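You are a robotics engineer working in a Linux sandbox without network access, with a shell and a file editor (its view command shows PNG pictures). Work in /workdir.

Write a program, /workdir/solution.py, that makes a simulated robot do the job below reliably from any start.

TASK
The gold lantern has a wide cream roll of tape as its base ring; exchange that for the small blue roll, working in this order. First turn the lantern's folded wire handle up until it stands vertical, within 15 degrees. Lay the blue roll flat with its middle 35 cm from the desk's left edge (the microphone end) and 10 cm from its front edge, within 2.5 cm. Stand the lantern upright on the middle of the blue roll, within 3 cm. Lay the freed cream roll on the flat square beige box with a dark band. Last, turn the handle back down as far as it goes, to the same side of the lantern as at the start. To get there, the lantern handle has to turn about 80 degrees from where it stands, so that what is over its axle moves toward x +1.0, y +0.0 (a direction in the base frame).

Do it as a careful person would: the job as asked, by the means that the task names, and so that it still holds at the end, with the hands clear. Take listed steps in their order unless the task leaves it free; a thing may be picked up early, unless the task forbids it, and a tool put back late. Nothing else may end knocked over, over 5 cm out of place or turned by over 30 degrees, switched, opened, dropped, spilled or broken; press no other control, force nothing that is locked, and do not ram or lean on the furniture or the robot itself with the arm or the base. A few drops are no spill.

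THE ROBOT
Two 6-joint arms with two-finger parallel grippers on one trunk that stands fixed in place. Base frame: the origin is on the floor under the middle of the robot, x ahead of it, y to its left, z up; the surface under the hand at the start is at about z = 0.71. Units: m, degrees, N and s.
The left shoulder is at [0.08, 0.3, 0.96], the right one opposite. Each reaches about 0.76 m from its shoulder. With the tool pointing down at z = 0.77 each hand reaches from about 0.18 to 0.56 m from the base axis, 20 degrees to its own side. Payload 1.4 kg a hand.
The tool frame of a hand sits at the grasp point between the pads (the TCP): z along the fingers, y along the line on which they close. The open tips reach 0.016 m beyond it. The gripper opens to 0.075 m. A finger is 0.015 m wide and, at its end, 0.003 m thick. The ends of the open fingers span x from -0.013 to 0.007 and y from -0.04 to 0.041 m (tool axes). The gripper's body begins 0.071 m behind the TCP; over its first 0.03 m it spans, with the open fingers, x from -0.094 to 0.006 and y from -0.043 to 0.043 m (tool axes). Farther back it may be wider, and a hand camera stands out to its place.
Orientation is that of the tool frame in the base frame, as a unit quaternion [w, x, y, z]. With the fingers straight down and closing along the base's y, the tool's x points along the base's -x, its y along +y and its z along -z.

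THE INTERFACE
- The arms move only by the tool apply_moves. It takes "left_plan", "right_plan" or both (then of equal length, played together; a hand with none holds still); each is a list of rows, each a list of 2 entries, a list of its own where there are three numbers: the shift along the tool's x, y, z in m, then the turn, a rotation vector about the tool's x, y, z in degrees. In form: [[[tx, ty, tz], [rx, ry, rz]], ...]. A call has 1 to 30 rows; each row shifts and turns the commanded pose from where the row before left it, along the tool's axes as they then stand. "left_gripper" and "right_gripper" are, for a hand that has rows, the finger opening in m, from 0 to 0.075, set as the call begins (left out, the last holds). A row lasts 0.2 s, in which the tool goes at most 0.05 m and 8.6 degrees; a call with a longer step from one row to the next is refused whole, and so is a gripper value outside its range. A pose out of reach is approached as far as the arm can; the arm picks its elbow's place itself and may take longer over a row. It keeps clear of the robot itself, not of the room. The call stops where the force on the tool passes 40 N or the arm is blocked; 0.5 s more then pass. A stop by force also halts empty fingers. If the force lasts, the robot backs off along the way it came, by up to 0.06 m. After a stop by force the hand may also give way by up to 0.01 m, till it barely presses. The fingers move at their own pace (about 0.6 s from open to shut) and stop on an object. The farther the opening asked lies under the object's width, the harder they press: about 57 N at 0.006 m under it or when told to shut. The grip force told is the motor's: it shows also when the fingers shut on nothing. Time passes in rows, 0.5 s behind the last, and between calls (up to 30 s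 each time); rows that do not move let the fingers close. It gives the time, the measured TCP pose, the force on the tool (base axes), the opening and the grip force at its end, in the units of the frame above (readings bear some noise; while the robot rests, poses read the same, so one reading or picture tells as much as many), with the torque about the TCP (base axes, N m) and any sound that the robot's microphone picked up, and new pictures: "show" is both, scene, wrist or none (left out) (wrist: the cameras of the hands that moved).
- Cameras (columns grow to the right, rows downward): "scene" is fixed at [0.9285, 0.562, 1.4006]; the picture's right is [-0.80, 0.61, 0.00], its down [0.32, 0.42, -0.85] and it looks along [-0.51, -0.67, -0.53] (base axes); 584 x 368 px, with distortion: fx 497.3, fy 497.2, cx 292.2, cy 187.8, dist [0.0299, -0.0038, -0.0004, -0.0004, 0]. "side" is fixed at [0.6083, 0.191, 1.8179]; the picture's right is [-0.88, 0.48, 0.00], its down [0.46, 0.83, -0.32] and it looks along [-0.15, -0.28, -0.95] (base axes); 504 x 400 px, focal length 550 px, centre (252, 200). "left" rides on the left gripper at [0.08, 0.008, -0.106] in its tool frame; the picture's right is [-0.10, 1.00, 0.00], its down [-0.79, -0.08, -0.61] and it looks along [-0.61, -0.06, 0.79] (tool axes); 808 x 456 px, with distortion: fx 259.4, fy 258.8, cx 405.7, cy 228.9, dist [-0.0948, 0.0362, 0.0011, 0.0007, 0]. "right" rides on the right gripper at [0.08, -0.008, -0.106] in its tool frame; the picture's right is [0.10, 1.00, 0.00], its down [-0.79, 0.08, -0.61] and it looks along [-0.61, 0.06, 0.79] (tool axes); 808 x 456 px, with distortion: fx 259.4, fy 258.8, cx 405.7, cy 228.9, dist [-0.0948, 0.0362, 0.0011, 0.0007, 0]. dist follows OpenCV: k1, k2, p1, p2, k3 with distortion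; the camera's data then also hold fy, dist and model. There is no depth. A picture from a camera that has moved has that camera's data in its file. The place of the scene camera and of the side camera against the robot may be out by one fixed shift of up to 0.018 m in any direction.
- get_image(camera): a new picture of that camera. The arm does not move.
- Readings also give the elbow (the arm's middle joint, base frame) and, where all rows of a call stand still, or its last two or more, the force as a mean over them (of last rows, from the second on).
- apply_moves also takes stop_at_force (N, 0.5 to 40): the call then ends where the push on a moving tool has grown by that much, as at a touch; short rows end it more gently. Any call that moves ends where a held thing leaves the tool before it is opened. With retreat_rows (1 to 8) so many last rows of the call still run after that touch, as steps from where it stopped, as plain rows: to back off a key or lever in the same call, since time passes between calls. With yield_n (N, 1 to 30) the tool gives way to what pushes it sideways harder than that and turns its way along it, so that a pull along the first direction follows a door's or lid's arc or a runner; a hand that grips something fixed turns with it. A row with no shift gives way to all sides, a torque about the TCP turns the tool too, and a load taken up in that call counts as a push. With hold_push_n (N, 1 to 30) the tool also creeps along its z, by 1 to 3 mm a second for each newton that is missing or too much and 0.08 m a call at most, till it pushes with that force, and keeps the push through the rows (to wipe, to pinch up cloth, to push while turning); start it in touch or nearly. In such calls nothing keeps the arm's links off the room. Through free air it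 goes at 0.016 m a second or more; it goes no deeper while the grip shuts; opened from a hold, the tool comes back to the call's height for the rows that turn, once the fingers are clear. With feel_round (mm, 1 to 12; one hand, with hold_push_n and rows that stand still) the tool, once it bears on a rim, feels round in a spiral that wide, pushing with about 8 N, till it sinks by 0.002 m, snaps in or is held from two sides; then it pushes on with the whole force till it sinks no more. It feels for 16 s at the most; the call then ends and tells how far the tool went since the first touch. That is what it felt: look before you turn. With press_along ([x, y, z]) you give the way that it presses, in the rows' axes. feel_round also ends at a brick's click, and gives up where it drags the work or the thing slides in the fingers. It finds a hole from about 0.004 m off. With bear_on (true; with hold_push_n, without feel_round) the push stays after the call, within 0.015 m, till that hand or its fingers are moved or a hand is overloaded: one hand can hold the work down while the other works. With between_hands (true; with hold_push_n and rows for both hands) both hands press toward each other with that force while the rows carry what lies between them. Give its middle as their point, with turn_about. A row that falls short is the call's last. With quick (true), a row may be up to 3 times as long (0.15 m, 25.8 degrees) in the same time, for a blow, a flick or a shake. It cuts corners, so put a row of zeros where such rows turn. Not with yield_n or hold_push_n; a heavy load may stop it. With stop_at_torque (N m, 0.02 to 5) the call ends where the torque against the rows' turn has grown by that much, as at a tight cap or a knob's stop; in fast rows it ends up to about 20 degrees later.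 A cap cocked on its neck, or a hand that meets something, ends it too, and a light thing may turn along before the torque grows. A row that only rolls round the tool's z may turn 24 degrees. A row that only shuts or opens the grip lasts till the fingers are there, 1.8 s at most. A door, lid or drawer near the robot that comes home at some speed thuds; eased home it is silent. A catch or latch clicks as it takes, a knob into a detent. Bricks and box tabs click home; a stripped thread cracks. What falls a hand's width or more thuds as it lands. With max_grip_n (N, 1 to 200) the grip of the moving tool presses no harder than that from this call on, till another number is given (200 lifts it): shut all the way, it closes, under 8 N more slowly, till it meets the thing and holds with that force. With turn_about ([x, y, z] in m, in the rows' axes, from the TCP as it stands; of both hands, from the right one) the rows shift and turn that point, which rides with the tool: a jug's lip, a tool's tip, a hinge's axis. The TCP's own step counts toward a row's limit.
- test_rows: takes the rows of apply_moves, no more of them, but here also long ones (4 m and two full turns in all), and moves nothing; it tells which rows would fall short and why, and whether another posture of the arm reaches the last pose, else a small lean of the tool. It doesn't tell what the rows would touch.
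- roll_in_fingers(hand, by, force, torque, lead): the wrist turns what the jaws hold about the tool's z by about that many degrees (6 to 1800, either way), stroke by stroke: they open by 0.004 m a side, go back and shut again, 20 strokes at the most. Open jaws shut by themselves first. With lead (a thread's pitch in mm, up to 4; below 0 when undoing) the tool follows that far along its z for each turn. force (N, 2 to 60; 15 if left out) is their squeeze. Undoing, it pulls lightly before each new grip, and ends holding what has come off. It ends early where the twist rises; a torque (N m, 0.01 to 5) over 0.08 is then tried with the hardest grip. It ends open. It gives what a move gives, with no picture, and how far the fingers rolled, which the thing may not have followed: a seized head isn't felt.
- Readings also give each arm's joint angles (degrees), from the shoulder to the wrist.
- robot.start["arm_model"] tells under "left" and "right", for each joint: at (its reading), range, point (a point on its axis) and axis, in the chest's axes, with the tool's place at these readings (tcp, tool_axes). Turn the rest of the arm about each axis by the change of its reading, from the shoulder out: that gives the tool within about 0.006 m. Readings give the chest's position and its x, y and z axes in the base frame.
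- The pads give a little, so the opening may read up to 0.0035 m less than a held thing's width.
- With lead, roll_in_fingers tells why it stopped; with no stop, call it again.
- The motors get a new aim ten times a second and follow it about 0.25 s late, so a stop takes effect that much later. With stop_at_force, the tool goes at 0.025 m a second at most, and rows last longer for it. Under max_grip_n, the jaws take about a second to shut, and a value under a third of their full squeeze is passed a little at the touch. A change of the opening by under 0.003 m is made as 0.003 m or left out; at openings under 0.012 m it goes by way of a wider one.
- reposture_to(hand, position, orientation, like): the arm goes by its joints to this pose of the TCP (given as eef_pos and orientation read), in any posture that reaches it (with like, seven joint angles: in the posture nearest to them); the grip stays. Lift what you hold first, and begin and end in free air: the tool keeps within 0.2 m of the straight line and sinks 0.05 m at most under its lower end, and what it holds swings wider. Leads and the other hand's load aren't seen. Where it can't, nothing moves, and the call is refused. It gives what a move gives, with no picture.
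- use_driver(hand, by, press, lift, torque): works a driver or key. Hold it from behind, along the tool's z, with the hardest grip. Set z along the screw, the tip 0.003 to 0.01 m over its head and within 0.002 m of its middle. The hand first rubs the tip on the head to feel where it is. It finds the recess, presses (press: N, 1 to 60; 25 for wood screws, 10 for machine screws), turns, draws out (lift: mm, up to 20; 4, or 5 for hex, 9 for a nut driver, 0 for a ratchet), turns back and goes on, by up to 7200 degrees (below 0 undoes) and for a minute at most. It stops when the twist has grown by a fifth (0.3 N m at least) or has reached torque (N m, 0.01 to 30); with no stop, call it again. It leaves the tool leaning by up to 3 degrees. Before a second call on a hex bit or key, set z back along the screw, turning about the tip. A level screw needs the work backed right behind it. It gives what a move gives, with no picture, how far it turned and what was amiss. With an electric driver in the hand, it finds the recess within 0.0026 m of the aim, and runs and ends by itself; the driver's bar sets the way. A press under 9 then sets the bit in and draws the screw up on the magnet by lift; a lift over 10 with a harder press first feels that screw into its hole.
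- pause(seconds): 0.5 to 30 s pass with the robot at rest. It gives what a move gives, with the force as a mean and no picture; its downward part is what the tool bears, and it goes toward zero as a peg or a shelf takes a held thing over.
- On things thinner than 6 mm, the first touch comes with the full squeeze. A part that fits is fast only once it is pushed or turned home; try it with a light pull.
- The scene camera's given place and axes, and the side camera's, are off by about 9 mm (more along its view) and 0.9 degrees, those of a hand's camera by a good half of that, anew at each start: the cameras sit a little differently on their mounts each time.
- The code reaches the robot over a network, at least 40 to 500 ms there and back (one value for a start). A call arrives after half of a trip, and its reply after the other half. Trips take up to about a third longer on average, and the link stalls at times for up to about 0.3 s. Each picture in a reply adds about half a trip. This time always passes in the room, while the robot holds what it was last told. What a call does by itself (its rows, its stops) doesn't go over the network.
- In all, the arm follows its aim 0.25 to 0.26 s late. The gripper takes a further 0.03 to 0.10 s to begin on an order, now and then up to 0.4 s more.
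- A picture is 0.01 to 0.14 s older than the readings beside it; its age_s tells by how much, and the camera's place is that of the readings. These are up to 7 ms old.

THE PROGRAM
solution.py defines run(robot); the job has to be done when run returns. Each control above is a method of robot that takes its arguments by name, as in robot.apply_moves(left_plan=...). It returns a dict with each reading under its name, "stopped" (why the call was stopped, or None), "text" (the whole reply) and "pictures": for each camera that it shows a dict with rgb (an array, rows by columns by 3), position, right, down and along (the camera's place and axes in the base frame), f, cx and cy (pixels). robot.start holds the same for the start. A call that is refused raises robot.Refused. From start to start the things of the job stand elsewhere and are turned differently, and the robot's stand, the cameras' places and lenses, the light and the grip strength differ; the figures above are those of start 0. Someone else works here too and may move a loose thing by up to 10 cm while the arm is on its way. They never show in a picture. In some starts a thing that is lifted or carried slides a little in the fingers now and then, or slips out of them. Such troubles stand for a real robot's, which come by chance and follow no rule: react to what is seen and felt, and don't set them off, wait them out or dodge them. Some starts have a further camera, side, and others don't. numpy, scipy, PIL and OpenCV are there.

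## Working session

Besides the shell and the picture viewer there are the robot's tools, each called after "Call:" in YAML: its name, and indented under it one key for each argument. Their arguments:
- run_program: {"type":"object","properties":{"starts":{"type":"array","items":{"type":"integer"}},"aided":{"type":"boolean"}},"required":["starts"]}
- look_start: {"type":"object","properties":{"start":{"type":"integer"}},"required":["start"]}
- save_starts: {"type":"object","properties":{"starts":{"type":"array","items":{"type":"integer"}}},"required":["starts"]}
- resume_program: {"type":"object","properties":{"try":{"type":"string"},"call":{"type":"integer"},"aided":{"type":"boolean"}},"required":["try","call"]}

Start 0 reads:
time_s: 0.0
left_eef_pos: [0.3979, 0.2998, 0.8858]
left_orientation: [0.003, 0.005, 1.0, 0.003]
left_wrist_force: [0.4, -0.6, -0.1]
left_ft_torque: [-0.02, -0.01, -0.04]
left_finger_gap: 0.0749
left_grip_force: 0.0
left_joint angles: [0.3, 26.6, 0.0, 93.2, 59.9, 90.4, -0.3]
left_elbow: [0.198, 0.299, 1.1961]
right_eef_pos: [0.3967, -0.3026, 0.8846]
right_orientation: [0.0, 0.0, 1.0, 0.0]
right_wrist_force: [0.3, 0.1, 0.0]
right_ft_torque: [0.01, 0.0, -0.01]
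right_finger_gap: 0.0749
right_grip_force: 0.0
right_joint angles: [-0.4, 26.7, 0.0, 93.4, 59.9, 90.0, -0.3]
right_elbow: [0.1991, -0.301, 1.196]
chest position: [-0.0001, 0.0002, 0.9601]
chest axes: [[1.0, 0.0, 0.0], [0.0, 1.0, 0.0], [0.0, 0.0, 1.0]]
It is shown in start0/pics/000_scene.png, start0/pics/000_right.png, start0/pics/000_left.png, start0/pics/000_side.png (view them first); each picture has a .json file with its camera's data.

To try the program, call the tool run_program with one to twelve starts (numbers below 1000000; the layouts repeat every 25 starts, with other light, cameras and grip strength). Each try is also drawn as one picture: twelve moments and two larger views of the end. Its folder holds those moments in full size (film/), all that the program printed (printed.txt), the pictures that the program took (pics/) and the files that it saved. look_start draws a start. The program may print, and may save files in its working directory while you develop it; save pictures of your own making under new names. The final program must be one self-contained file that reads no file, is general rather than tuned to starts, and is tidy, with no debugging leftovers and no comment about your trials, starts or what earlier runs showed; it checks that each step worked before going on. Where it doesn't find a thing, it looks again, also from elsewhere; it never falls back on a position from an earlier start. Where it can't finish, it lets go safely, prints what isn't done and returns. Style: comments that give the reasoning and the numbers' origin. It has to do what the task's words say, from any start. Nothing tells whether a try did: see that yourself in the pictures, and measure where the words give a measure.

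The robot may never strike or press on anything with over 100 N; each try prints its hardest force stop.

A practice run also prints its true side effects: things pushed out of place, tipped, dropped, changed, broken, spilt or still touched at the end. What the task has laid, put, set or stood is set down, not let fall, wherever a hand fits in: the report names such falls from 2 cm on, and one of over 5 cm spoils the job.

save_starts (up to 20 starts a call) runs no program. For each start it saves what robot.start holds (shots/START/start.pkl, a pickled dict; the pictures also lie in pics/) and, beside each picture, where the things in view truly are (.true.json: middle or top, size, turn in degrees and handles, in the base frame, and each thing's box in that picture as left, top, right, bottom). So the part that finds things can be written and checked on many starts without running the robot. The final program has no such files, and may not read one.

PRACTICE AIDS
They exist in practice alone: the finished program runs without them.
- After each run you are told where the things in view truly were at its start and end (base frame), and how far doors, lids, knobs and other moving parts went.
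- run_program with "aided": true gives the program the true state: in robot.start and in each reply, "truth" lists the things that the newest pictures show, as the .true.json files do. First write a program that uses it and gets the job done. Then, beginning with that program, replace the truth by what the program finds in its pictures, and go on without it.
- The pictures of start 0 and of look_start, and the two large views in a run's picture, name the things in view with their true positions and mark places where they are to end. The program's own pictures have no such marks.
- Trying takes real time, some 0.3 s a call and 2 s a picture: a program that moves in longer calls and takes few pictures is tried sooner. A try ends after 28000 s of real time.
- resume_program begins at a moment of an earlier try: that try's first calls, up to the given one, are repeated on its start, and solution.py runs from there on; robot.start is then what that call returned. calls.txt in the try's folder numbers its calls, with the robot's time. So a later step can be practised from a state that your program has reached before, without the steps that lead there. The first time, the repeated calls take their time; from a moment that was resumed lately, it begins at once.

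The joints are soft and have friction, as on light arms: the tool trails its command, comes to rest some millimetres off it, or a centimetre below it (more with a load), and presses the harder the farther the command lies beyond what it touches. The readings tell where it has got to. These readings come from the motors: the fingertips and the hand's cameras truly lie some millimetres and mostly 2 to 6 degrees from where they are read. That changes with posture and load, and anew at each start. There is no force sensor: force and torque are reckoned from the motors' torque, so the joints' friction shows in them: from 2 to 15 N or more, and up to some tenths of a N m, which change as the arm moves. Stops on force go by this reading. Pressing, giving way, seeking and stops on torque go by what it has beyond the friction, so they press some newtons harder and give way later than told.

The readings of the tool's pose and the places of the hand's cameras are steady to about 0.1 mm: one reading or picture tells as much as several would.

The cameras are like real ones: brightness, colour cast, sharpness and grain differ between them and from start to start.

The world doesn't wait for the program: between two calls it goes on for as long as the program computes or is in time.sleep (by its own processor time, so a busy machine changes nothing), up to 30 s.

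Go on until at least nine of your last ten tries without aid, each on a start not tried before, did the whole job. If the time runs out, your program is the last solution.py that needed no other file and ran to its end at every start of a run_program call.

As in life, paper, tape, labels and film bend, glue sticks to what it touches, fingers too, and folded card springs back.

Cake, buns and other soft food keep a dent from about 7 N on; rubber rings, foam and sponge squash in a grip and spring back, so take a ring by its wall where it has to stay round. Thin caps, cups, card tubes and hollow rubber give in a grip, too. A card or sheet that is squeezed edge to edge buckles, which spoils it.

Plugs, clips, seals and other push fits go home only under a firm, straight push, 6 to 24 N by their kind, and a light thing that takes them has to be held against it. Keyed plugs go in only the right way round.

```bash
cd /workdir; ls -laR . | head -60; cat start0/pics/*.json; nproc; python3 -V; pip list 2>/dev/null | head -50
```

```text
.:
total 16
drwxr-xr-x  4 agent agent 4096 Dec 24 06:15 .
drwxr-xr-x 22 root  root  4096 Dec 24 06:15 ..
drwxr-xr-x  2 agent agent 4096 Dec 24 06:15 pics
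drwxr-xr-x  3 agent agent 4096 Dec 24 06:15 start0

./pics:
total 8
drwxr-xr-x 2 agent agent 4096 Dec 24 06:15 .
drwxr-xr-x 4 agent agent 4096 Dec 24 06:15 ..

./start0:
total 12
drwxr-xr-x 3 agent agent 4096 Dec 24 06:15 .
drwxr-xr-x 4 agent agent 4096 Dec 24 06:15 ..
drwxr-xr-x 2 agent agent 4096 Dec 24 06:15 pics

./start0/pics:
total 1640
drwxr-xr-x 2 agent agent   4096 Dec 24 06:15 .
drwxr-xr-x 3 agent agent   4096 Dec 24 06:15 ..
-rw-r--r-- 1 agent agent    276 Jan  1  1970 000_left.json
-rw-r--r-- 1 agent agent 452644 Jan  1  1970 000_left.png
-rw-r--r-- 1 agent agent    276 Jan  1  1970 000_right.json
-rw-r--r-- 1 agent agent 506229 Jan  1  1970 000_right.png
-rw-r--r-- 1 agent agent    276 Jan  1  1970 000_scene.json
-rw-r--r-- 1 agent agent 341235 Jan  1  1970 000_scene.png
-rw-r--r-- 1 agent agent    196 Jan  1  1970 000_side.json
-rw-r--r-- 1 agent agent 346283 Jan  1  1970 000_side.png
{"position": [0.3177, 0.3078, 0.9914], "right": [0.1064, 0.9943, 0.0079], "down": [0.7837, -0.0888, 0.6147], "along": [0.612, -0.0592, -0.7887], "f": 259.4, "cx": 405.7, "cy": 228.9, "fy": 258.8, "dist": [-0.0948, 0.0362, 0.0011, 0.0007, 0], "model": "radial", "age_s": 0.044}{"position": [0.3175, -0.3103, 0.9907], "right": [-0.0984, 0.9952, -0.0004], "down": [0.7871, 0.078, 0.6118], "along": [0.6089, 0.0598, -0.791], "f": 259.4, "cx": 405.7, "cy": 228.9, "fy": 258.8, "dist": [-0.0948, 0.0362, 0.0011, 0.0007, 0], "model": "radial", "age_s": 0.044}{"position": [0.9285, 0.562, 1.4006], "right": [-0.7957, 0.6057, 0.0], "down": [0.3222, 0.4233, -0.8467], "along": [-0.5129, -0.6737, -0.532], "f": 497.3, "cx": 292.2, "cy": 187.8, "fy": 497.2, "dist": [0.0299, -0.0038, -0.0004, -0.0004, 0], "model": "radial", "age_s": 0.037}{"position": [0.6083, 0.191, 1.8179], "right": [-0.8756, 0.483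, 0.0], "down": [0.4583, 0.8308, -0.3159], "along": [-0.1526, -0.2767, -0.9488], "f": 549.5, "cx": 252.0, "cy": 200.0, "age_s": 0.036}2
Python 3.13.15
```

View /workdir/start0/pics/000_scene.png

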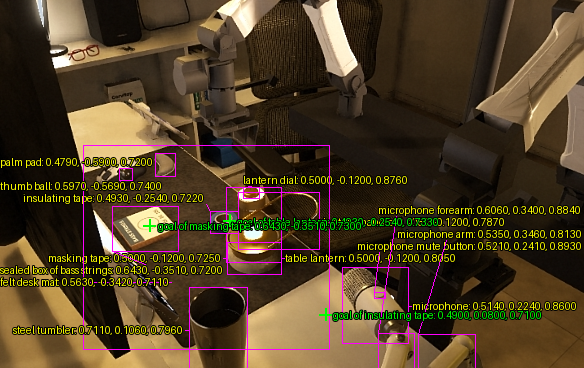

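View /workdir/start0/pics/000_side.png

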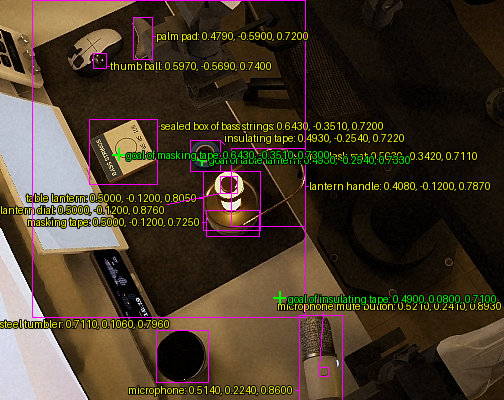

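View /workdir/start0/pics/000_left.png

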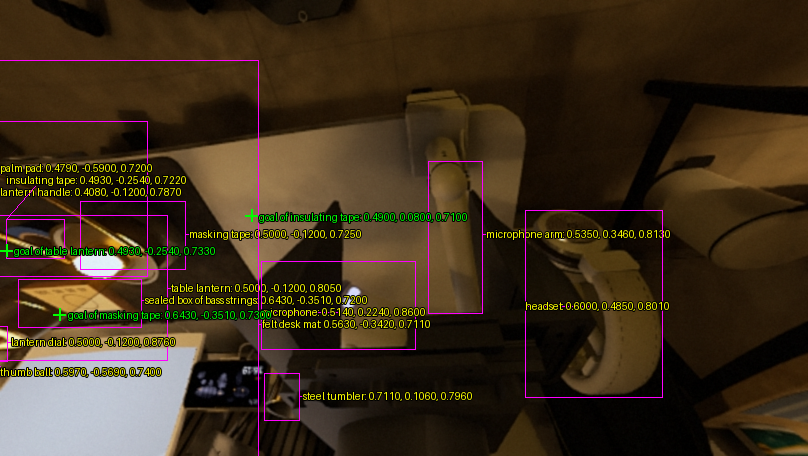

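View /workdir/start0/pics/000_right.png

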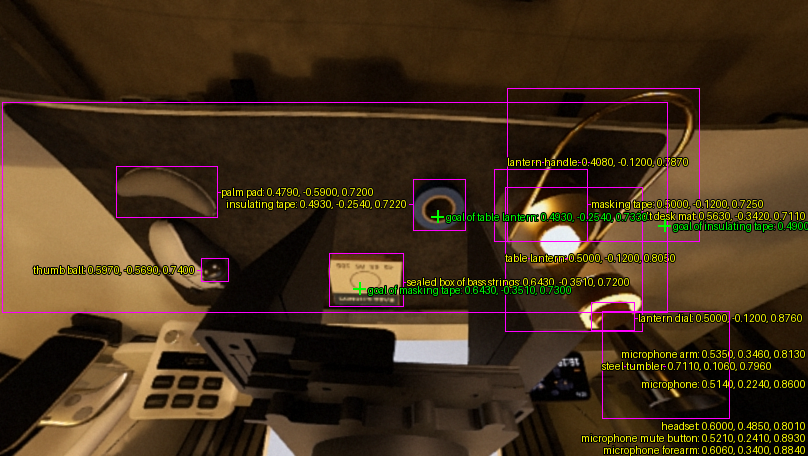

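Call:
save_starts:
  starts: [0,1,2,3,4,5,6,7,8,9,10,11,12,13,14,15,16,17,18,19]

```text
shots/0: start.pkl, pics/000_scene.true.json, pics/000_right.true.json, pics/000_left.true.json, pics/000_side.true.json
shots/1: start.pkl, pics/000_scene.true.json, pics/000_right.true.json, pics/000_left.true.json, pics/000_side.true.json
shots/2: start.pkl, pics/000_scene.true.json, pics/000_right.true.json, pics/000_left.true.json, pics/000_side.true.json
shots/3: start.pkl, pics/000_scene.true.json, pics/000_right.true.json, pics/000_left.true.json, pics/000_side.true.json
shots/4: start.pkl, pics/000_scene.true.json, pics/000_right.true.json, pics/000_left.true.json, pics/000_side.true.json
shots/5: start.pkl, pics/000_scene.true.json, pics/000_right.true.json, pics/000_left.true.json, pics/000_side.true.json
shots/6: start.pkl, pics/000_scene.true.json, pics/000_right.true.json, pics/000_left.true.json, pics/000_side.true.json
shots/7: start.pkl, pics/000_scene.true.json, pics/000_right.true.json, pics/000_left.true.json, pics/000_side.true.json
shots/8: start.pkl, pics/000_scene.true.json, pics/000_right.true.json, pics/000_left.true.json, pics/000_side.true.json
shots/9: start.pkl, pics/000_scene.true.json, pics/000_right.true.json, pics/000_left.true.json, pics/000_side.true.json
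shots/10: start.pkl, pics/000_scene.true.json, pics/000_right.true.json, pics/000_left.true.json, pics/000_side.true.json
shots/11: start.pkl, pics/000_scene.true.json, pics/000_right.true.json, pics/000_left.true.json, pics/000_side.true.json
shots/12: start.pkl, pics/000_scene.true.json, pics/000_right.true.json, pics/000_left.true.json, pics/000_side.true.json
shots/13: start.pkl, pics/000_scene.true.json, pics/000_right.true.json, pics/000_left.true.json, pics/000_side.true.json
shots/14: start.pkl, pics/000_scene.true.json, pics/000_right.true.json, pics/000_left.true.json, pics/000_side.true.json
shots/15: start.pkl, pics/000_scene.true.json, pics/000_right.true.json, pics/000_left.true.json, pics/000_side.true.json
shots/16: start.pkl, pics/000_scene.true.json, pics/000_right.true.json, pics/000_left.true.json, pics/000_side.true.json
shots/17: start.pkl, pics/000_scene.true.json, pics/000_right.true.json, pics/000_left.true.json, pics/000_side.true.json
shots/18: start.pkl, pics/000_scene.true.json, pics/000_right.true.json, pics/000_left.true.json, pics/000_side.true.json
shots/19: start.pkl, pics/000_scene.true.json, pics/000_right.true.json, pics/000_left.true.json, pics/000_side.true.json
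```

```bash
cd /workdir; ls -R shots/0; python3 -c "
import pickle,json
s=pickle.load(open('shots/0/start.pkl','rb'))
for k,v in s.items():
    if k=='pictures':
        for c,p in v.items(): print(c,{a:(b if a!='rgb' else b.shape) for a,b in p.items()})
    else: print(k,v)
"; cat shots/0/pics/000_right.true.json; python3 -c "import cv2,scipy,numpy;print(cv2.__version__,scipy.__version__,numpy.__version__)"; python3 -c "import matplotlib"; free -g
```

```text
shots/0:
pics
start.pkl

shots/0/pics:
000_left.json
000_left.png
000_left.true.json
000_right.json
000_right.png
000_right.true.json
000_scene.json
000_scene.png
000_scene.true.json
000_side.json
000_side.png
000_side.true.json
stopped None
text time_s: 0.0
left_eef_pos: [0.3979, 0.2998, 0.8858]
left_orientation: [0.003, 0.005, 1.0, 0.003]
left_wrist_force: [0.4, -0.6, -0.1]
left_ft_torque: [-0.02, -0.01, -0.04]
left_finger_gap: 0.0749
left_grip_force: 0.0
left_joint angles: [0.3, 26.6, 0.0, 93.2, 59.9, 90.4, -0.3]
left_elbow: [0.198, 0.299, 1.1961]
right_eef_pos: [0.3967, -0.3026, 0.8846]
right_orientation: [0.0, 0.0, 1.0, 0.0]
right_wrist_force: [0.3, 0.1, 0.0]
right_ft_torque: [0.01, 0.0, -0.01]
right_finger_gap: 0.0749
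right_grip_force: 0.0
right_joint angles: [-0.4, 26.7, 0.0, 93.4, 59.9, 90.0, -0.3]
right_elbow: [0.1991, -0.301, 1.196]
chest position: [-0.0001, 0.0002, 0.9601]
chest axes: [[1.0, 0.0, 0.0], [0.0, 1.0, 0.0], [0.0, 0.0, 1.0]]
time_s 0.0
left_eef_pos [0.3979, 0.2998, 0.8858]
left_orientation [0.003, 0.005, 1.0, 0.003]
left_wrist_force [0.4, -0.6, -0.1]
left_ft_torque [-0.02, -0.01, -0.04]
left_finger_gap 0.0749
left_grip_force 0.0
left_joint angles [0.3, 26.6, 0.0, 93.2, 59.9, 90.4, -0.3]
left_elbow [0.198, 0.299, 1.1961]
right_eef_pos [0.3967, -0.3026, 0.8846]
right_orientation [0.0, 0.0, 1.0, 0.0]
right_wrist_force [0.3, 0.1, 0.0]
right_ft_torque [0.01, 0.0, -0.01]
right_finger_gap 0.0749
right_grip_force 0.0
right_joint angles [-0.4, 26.7, 0.0, 93.4, 59.9, 90.0, -0.3]
right_elbow [0.1991, -0.301, 1.196]
chest position [-0.0001, 0.0002, 0.9601]
chest axes [[1.0, 0.0, 0.0], [0.0, 1.0, 0.0], [0.0, 0.0, 1.0]]
scene {'position': array([0.9285, 0.562 , 1.4006]), 'right': array([-0.7957,  0.6057,  0.    ]), 'down': array([ 0.3222,  0.4233, -0.8467]), 'along': array([-0.5129, -0.6737, -0.532 ]), 'f': 497.3, 'cx': 292.2, 'cy': 187.8, 'fy': 497.2, 'dist': array([ 0.0299, -0.0038, -0.0004, -0.0004,  0.    ]), 'model': 'radial', 'age_s': 0.037, 'rgb': (368, 584, 3)}
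right {'position': array([ 0.3175, -0.3103,  0.9907]), 'right': array([-9.840e-02,  9.952e-01, -4.000e-04]), 'down': array([0.7871, 0.078 , 0.6118]), 'along': array([ 0.6089,  0.0598, -0.791 ]), 'f': 259.4, 'cx': 405.7, 'cy': 228.9, 'fy': 258.8, 'dist': array([-0.0948,  0.0362,  0.0011,  0.0007,  0.    ]), 'model': 'radial', 'age_s': 0.044, 'rgb': (456, 808, 3)}
left {'position': array([0.3177, 0.3078, 0.9914]), 'right': array([0.1064, 0.9943, 0.0079]), 'down': array([ 0.7837, -0.0888,  0.6147]), 'along': array([ 0.612 , -0.0592, -0.7887]), 'f': 259.4, 'cx': 405.7, 'cy': 228.9, 'fy': 258.8, 'dist': array([-0.0948,  0.0362,  0.0011,  0.0007,  0.    ]), 'model': 'radial', 'age_s': 0.044, 'rgb': (456, 808, 3)}
side {'position': array([0.6083, 0.191 , 1.8179]), 'right': array([-0.8756,  0.483 ,  0.    ]), 'down': array([ 0.4583,  0.8308, -0.3159]), 'along': array([-0.1526, -0.2767, -0.9488]), 'f': 549.5, 'cx': 252.0, 'cy': 200.0, 'age_s': 0.036, 'rgb': (400, 504, 3)}
arm_model {'left': {'at': [0.28, 26.64, 0.0, 93.18, 59.9, 90.37, -0.32], 'range': [[-148.0, 173.0], [-88.0, 118.0], [0.0, 0.0], [2.0, 175.0], [-88.0, 88.0], [2.0, 178.0], [-118.0, 118.0]], 'point': [[0.06, 0.3, -0.0409], [0.08, 0.2999, 0.0], [0.08, 0.2999, 0.0], [0.1984, 0.2993, 0.236], [0.4408, 0.2981, 0.1662], [0.4806, 0.2979, 0.0924], [0.4413, 0.2984, 0.0569]], 'axis': [[0.0, 0.0, -1.0], [0.0049, 1.0, 0.0], [0.0, 0.0, 0.0], [0.0049, 1.0, 0.0], [0.0049, 1.0, 0.0], [1.0, -0.0049, 0.0049], [-0.005, -0.0064, 1.0]], 'slides': [False, False, False, False, False, False, False], 'tcp': [0.398, 0.2997, -0.0743], 'tool_axes': [[-0.9999, 0.0105, -0.0049], [0.0105, 0.9999, 0.0065], [0.005, 0.0064, -1.0]]}, 'right': {'at': [-0.36, 26.69, 0.0, 93.43, 59.86, 90.05, -0.32], 'range': [[-148.0, 173.0], [-88.0, 118.0], [0.0, 0.0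], [2.0, 175.0], [-88.0, 88.0], [2.0, 178.0], [-118.0, 118.0]], 'point': [[0.06, -0.3, -0.0409], [0.08, -0.3001, 0.0], [0.08, -0.3001, 0.0], [0.1986, -0.3008, 0.2359], [0.4406, -0.3023, 0.1648], [0.4801, -0.3026, 0.0909], [0.4406, -0.3024, 0.0555]], 'axis': [[0.0, 0.0, 1.0], [0.0062, 1.0, 0.0], [0.0, 0.0, 0.0], [0.0062, 1.0, 0.0], [0.0062, 1.0, 0.0], [-1.0, 0.0062, -0.0004], [0.0004, -0.0008, -1.0]], 'slides': [False, False, False, False, False, False, False], 'tcp': [0.3967, -0.3025, -0.0755], 'tool_axes': [[-1.0, 0.0006, -0.0004], [0.0006, 1.0, -0.0008], [0.0004, -0.0008, -1.0]]}}
{"time_s": 0.0, "things": [{"name": "lantern handle", "centre": [0.408, -0.12, 0.787], "handles": [[0.343, -0.12, 0.799]], "moves": "turns", "axis": [0.0, -1.0, 0.0], "pivot": [0.5, -0.12, 0.771], "now": 80.0, "shut_open": [-80.0, 80.0], "box": [507, 88, 699, 241]}, {"name": "insulating tape", "centre": [0.493, -0.254, 0.722], "size": [0.062, 0.062, 0.019], "yaw": 162.0, "tilt": 0, "foot_top_z": [0.713, 0.732], "box": [413, 179, 465, 230]}, {"name": "desk left side", "top": [0.52, 0.12, 0.71], "size": [0.2, 0.22], "yaw": -90.0}, {"name": "table lantern", "centre": [0.5, -0.12, 0.805], "size": [0.1, 0.1, 0.134], "yaw": -90.0, "tilt": 0, "foot_top_z": [0.738, 0.872], "box": [505, 187, 642, 331]}, {"name": "masking tape", "centre": [0.5, -0.12, 0.725], "size": [0.112, 0.112, 0.025], "yaw": -90.0, "tilt": 0, "foot_top_z": [0.713, 0.738], "box": [494, 169, 587, 241]}, {"name": "sealed box of bass strings", "centre": [0.643, -0.351, 0.72], "size": [0.11, 0.11, 0.014], "yaw": -91.0, "tilt": 0, "foot_top_z": [0.713, 0.727], "box": [329, 253, 403, 306]}, {"name": "microphone mute button", "centre": [0.521, 0.241, 0.893], "handles": [[0.521, 0.24, 0.895]], "moves": "slides", "axis": [0.09, 0.21, -0.97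], "now": -0.0, "shut_open": [0.0, 0.002], "box": [1347, 417, 1525, 460]}, {"name": "microphone", "centre": [0.514, 0.224, 0.86], "moves": "turns", "axis": [-0.92, 0.4, 0.0], "pivot": [0.565, 0.317, 0.888], "now": -0.0, "shut_open": [-10.0, 45.0], "box": [868, 261, 1722, 513]}, {"name": "microphone arm", "centre": [0.535, 0.346, 0.813], "handles": [[0.532, 0.345, 0.812]], "moves": "turns", "axis": [0.0, 0.0, 1.0], "pivot": [0.425, 0.332, 0.8], "now": 0.0, "shut_open": [-50.0, 15.0], "box": [863, 121, 2248, 591]}, {"name": "lantern dial", "centre": [0.5, -0.12, 0.876], "handles": [[0.5, -0.12, 0.877]], "moves": "turns", "axis": [0.0, 0.0, -1.0], "pivot": [0.5, -0.12, 0.872], "now": 120.0, "shut_open": [0.0, 180.0], "box": [591, 302, 634, 330]}, {"name": "microphone forearm", "centre": [0.606, 0.34, 0.884], "moves": "turns", "axis": [0.0, 0.0, 1.0], "pivot": [0.64, 0.359, 0.825], "now": -0.0, "shut_open": [-40.0, 60.0], "box": [963, 382, 1737, 611]}, {"name": "felt desk mat", "centre": [0.563, -0.342, 0.711], "size": [0.7, 0.342, 0.003], "yaw": -90.0, "tilt": 0, "foot_top_z": [0.71, 0.713], "box": [2, 102, 667, 312]}, {"name": "headset", "centre": [0.6, 0.485, 0.801], "size": [0.084, 0.181, 0.197], "yaw": -90.0, "tilt": 0, "foot_top_z": [0.703, 0.9], "box": [817, 231, 2825, 772]}, {"name": "palm pad", "centre": [0.479, -0.59, 0.72], "corners": [[0.518, -0.551, 0.717], [0.482, -0.549, 0.715], [0.455, -0.617, 0.717], [0.481, -0.641, 0.717]], "top_z": 0.734, "box": [116, 166, 217, 217]}, {"name": "thumb ball", "centre": [0.597, -0.569, 0.74], "moves": "turns", "axis": [0.1, -0.7, 0.71], "pivot": [0.597, -0.569, 0.74], "now": -0.0, "shut_open": [0.0, 360.0], "box": [201, 258, 228, 281]}, {"name": "steel tumbler", "centre": [0.711, 0.106, 0.796], "size": [0.082, 0.08, 0.172], "yaw":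 -90.0, "tilt": 0, "foot_top_z": [0.71, 0.882], "box": [602, 311, 729, 418]}]}4.12.0 1.16.1 2.3.5
               total        used        free      shared  buff/cache   available
Mem:               3           0           3           0           0           3
Swap:              0           0           0Traceback (most recent call last):
  File "<string>", line 1, in <module>
    import matplotlib
ModuleNotFoundError: No module named 'matplotlib'
```

Call:
save_starts:
  starts: [20,21,22,23,24]

```text
shots/20: start.pkl, pics/000_scene.true.json, pics/000_right.true.json, pics/000_left.true.json, pics/000_side.true.json
shots/21: start.pkl, pics/000_scene.true.json, pics/000_right.true.json, pics/000_left.true.json, pics/000_side.true.json
shots/22: start.pkl, pics/000_scene.true.json, pics/000_right.true.json, pics/000_left.true.json, pics/000_side.true.json
shots/23: start.pkl, pics/000_scene.true.json, pics/000_right.true.json, pics/000_left.true.json, pics/000_side.true.json
shots/24: start.pkl, pics/000_scene.true.json, pics/000_right.true.json, pics/000_left.true.json, pics/000_side.true.json
```

```bash
cd /workdir; cat > common.py <<'E'
import pickle,json,glob,numpy as np,cv2
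def load(n):
    s=pickle.load(open(f'shots/{n}/start.pkl','rb'))
    T={}
    for f in glob.glob(f'shots/{n}/pics/*.true.json'):
        for t in json.load(open(f))['things']: T[t['name']]=t
    return s,T
E
python3 -c "
from common import *
for n in range(25):
    s,T=load(n)
    h=T['lantern handle']
    print(n,'side' in s,'L',T['table lantern']['centre'],T['table lantern']['yaw'],'H',h['handles'][0],h['axis'],h['now'],'\n    B',T['insulating tape']['centre'],'M',T['masking tape']['centre'],'box',T['sealed box of bass strings']['centre'],T['sealed box of bass strings']['yaw'],'desk',T.get('desk left side',{}).get('top'),T.get('desk left side',{}).get('yaw'),'mat',T['felt desk mat']['centre'],T['felt desk mat']['yaw'], s['right_eef_pos'],s['scene']['position'])
print(set(k for n in range(25) for k in load(n)[1]))
"
python3 -c "
from common import *
s,T=load(0)
for c in ['right','left','scene','side']:
    im=s[c]['rgb'][:,:,::-1]
    im=(255*(im/255.)**0.6).astype('uint8')
    cv2.imwrite(f'pics/v_{c}.png',cv2.resize(im,None,fx=2,fy=2,interpolation=cv2.INTER_CUBIC))
"
```

```text
Traceback (most recent call last):
  File "<string>", line 6, in <module>
    print(n,'side' in s,'L',T['table lantern']['centre'],T['table lantern']['yaw'],'H',h['handles'][0],h['axis'],h['now'],'\n    B',T['insulating tape']['centre'],'M',T['masking tape']['centre'],'box',T['sealed box of bass strings']['centre'],T['sealed box of bass strings']['yaw'],'desk',T.get('desk left side',{}).get('top'),T.get('desk left side',{}).get('yaw'),'mat',T['felt desk mat']['centre'],T['felt desk mat']['yaw'], s['right_eef_pos'],s['scene']['position'])
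                                                                                                                                                                                                                                                                                                                                                                                                                                                              ~^^^^^^^^^
KeyError: 'scene'
Traceback (most recent call last):
  File "<string>", line 5, in <module>
    im=s[c]['rgb'][:,:,::-1]
       ~^^^
KeyError: 'right'
```

View /workdir/pics/v_right.png

```text
The path /workdir/pics/v_right.png does not exist. Please provide a valid path.
```

View /workdir/pics/v_left.png

```text
The path /workdir/pics/v_left.png does not exist. Please provide a valid path.
```

View /workdir/pics/v_scene.png

```text
The path /workdir/pics/v_scene.png does not exist. Please provide a valid path.
```

View /workdir/pics/v_side.png

```text
The path /workdir/pics/v_side.png does not exist. Please provide a valid path.
```

```bash
cd /workdir; python3 -c "
from common import *
for n in range(25):
    s,T=load(n);P=s['pictures']
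    h=T['lantern handle']
    print(n,'side' in P,'L',T['table lantern']['centre'],T['table lantern']['yaw'],'H',h['handles'][0],h['axis'],h['now'],'\n    B',T['insulating tape']['centre'],'M',T['masking tape']['centre'],'box',T['sealed box of bass strings']['centre'],T['sealed box of bass strings']['yaw'],'desk',T.get('desk left side',{}).get('top'),T.get('desk left side',{}).get('yaw'),'mat',T['felt desk mat']['centre'],T['felt desk mat']['yaw'], s['right_eef_pos'],P['scene']['position'])
print(set(k for n in range(25) for k in load(n)[1]))
"
python3 -c "
from common import *
s,T=load(0)
for c in ['right','left','scene','side']:
    im=s['pictures'][c]['rgb'][:,:,::-1]
    im=(255*(im/255.)**0.6).astype('uint8')
    cv2.imwrite(f'pics/v_{c}.png',cv2.resize(im,None,fx=2,fy=2,interpolation=cv2.INTER_CUBIC))
"
```

```text
0 True L [0.5, -0.12, 0.805] -90.0 H [0.343, -0.12, 0.799] [0.0, -1.0, 0.0] 80.0 
    B [0.493, -0.254, 0.722] M [0.5, -0.12, 0.725] box [0.643, -0.351, 0.72] -91.0 desk [0.52, 0.12, 0.71] -90.0 mat [0.563, -0.342, 0.711] -90.0 [0.3967, -0.3026, 0.8846] [0.9285 0.562  1.4006]
1 True L [0.5, -0.12, 0.805] -90.0 H [0.343, -0.12, 0.799] [0.0, -1.0, 0.0] 80.0 
    B [0.44, -0.368, 0.722] M [0.5, -0.12, 0.725] box [0.623, -0.358, 0.72] -128.0 desk [0.52, 0.12, 0.71] -90.0 mat [0.563, -0.342, 0.711] -90.0 [0.3976, -0.3006, 0.8845] [0.8774 0.9106 1.6404]
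2 True L [0.45, -0.12, 0.805] -90.0 H [0.293, -0.12, 0.799] [0.0, -1.0, 0.0] 80.0 
    B [0.41, -0.317, 0.722] M [0.45, -0.12, 0.725] box [0.558, -0.311, 0.72] 11.0 desk [0.47, 0.12, 0.71] -90.0 mat [0.513, -0.342, 0.711] -90.0 [0.3983, -0.3009, 0.8842] [0.9331 0.3867 1.9722]
3 True L [0.4, -0.12, 0.805] -90.0 H [0.243, -0.12, 0.799] [0.0, -1.0, 0.0] 80.0 
    B [0.351, -0.288, 0.722] M [0.4, -0.12, 0.725] box [0.458, -0.278, 0.72] -93.0 desk [0.42, 0.12, 0.71] -90.0 mat [0.463, -0.342, 0.711] -90.0 [0.397, -0.2988, 0.8845] [0.7248 0.3795 1.5803]
4 True L [0.5, -0.12, 0.805] -90.0 H [0.343, -0.12, 0.799] [0.0, -1.0, 0.0] 80.0 
    B [0.47, -0.245, 0.722] M [0.5, -0.12, 0.725] box [0.634, -0.384, 0.72] 129.0 desk [0.52, 0.12, 0.71] -90.0 mat [0.563, -0.342, 0.711] -90.0 [0.3971, -0.3006, 0.8847] [0.9294 0.2608 1.6663]
5 True L [0.4, -0.17, 0.805] -90.0 H [0.243, -0.17, 0.799] [0.0, -1.0, 0.0] 80.0 
    B [0.338, -0.285, 0.722] M [0.4, -0.17, 0.725] box [0.496, -0.374, 0.72] -136.0 desk [0.42, 0.07, 0.71] -90.0 mat [0.463, -0.392, 0.711] -90.0 [0.3964, -0.302, 0.8844] [ 0.0642 -0.8478  1.4177]
6 True L [0.5, -0.17, 0.805] -90.0 H [0.343, -0.17, 0.799] [0.0, -1.0, 0.0] 80.0 
    B [0.458, -0.423, 0.722] M [0.5, -0.17, 0.725] box [0.622, -0.405, 0.72] 38.0 desk [0.52, 0.07, 0.71] -90.0 mat [0.563, -0.392, 0.711] -90.0 [0.3971, -0.3025, 0.8847] [1.0311 0.6284 1.8344]
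7 True L [0.4, -0.12, 0.805] -90.0 H [0.243, -0.12, 0.799] [0.0, -1.0, 0.0] 80.0 
    B [0.353, -0.251, 0.722] M [0.4, -0.12, 0.725] box [0.506, -0.249, 0.72] 0.0 desk [0.42, 0.12, 0.71] -90.0 mat [0.463, -0.342, 0.711] -90.0 [0.3961, -0.3012, 0.8846] [0.8954 0.4253 1.4183]Traceback (most recent call last):
  File "<string>", line 6, in <module>
    print(n,'side' in P,'L',T['table lantern']['centre'],T['table lantern']['yaw'],'H',h['handles'][0],h['axis'],h['now'],'\n    B',T['insulating tape']['centre'],'M',T['masking tape']['centre'],'box',T['sealed box of bass strings']['centre'],T['sealed box of bass strings']['yaw'],'desk',T.get('desk left side',{}).get('top'),T.get('desk left side',{}).get('yaw'),'mat',T['felt desk mat']['centre'],T['felt desk mat']['yaw'], s['right_eef_pos'],P['scene']['position'])
                                                                                                                                                                                                                                                                                                                                                                                   ~^^^^^^^^^^^^^^^^^
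KeyError: 'felt desk mat'
```

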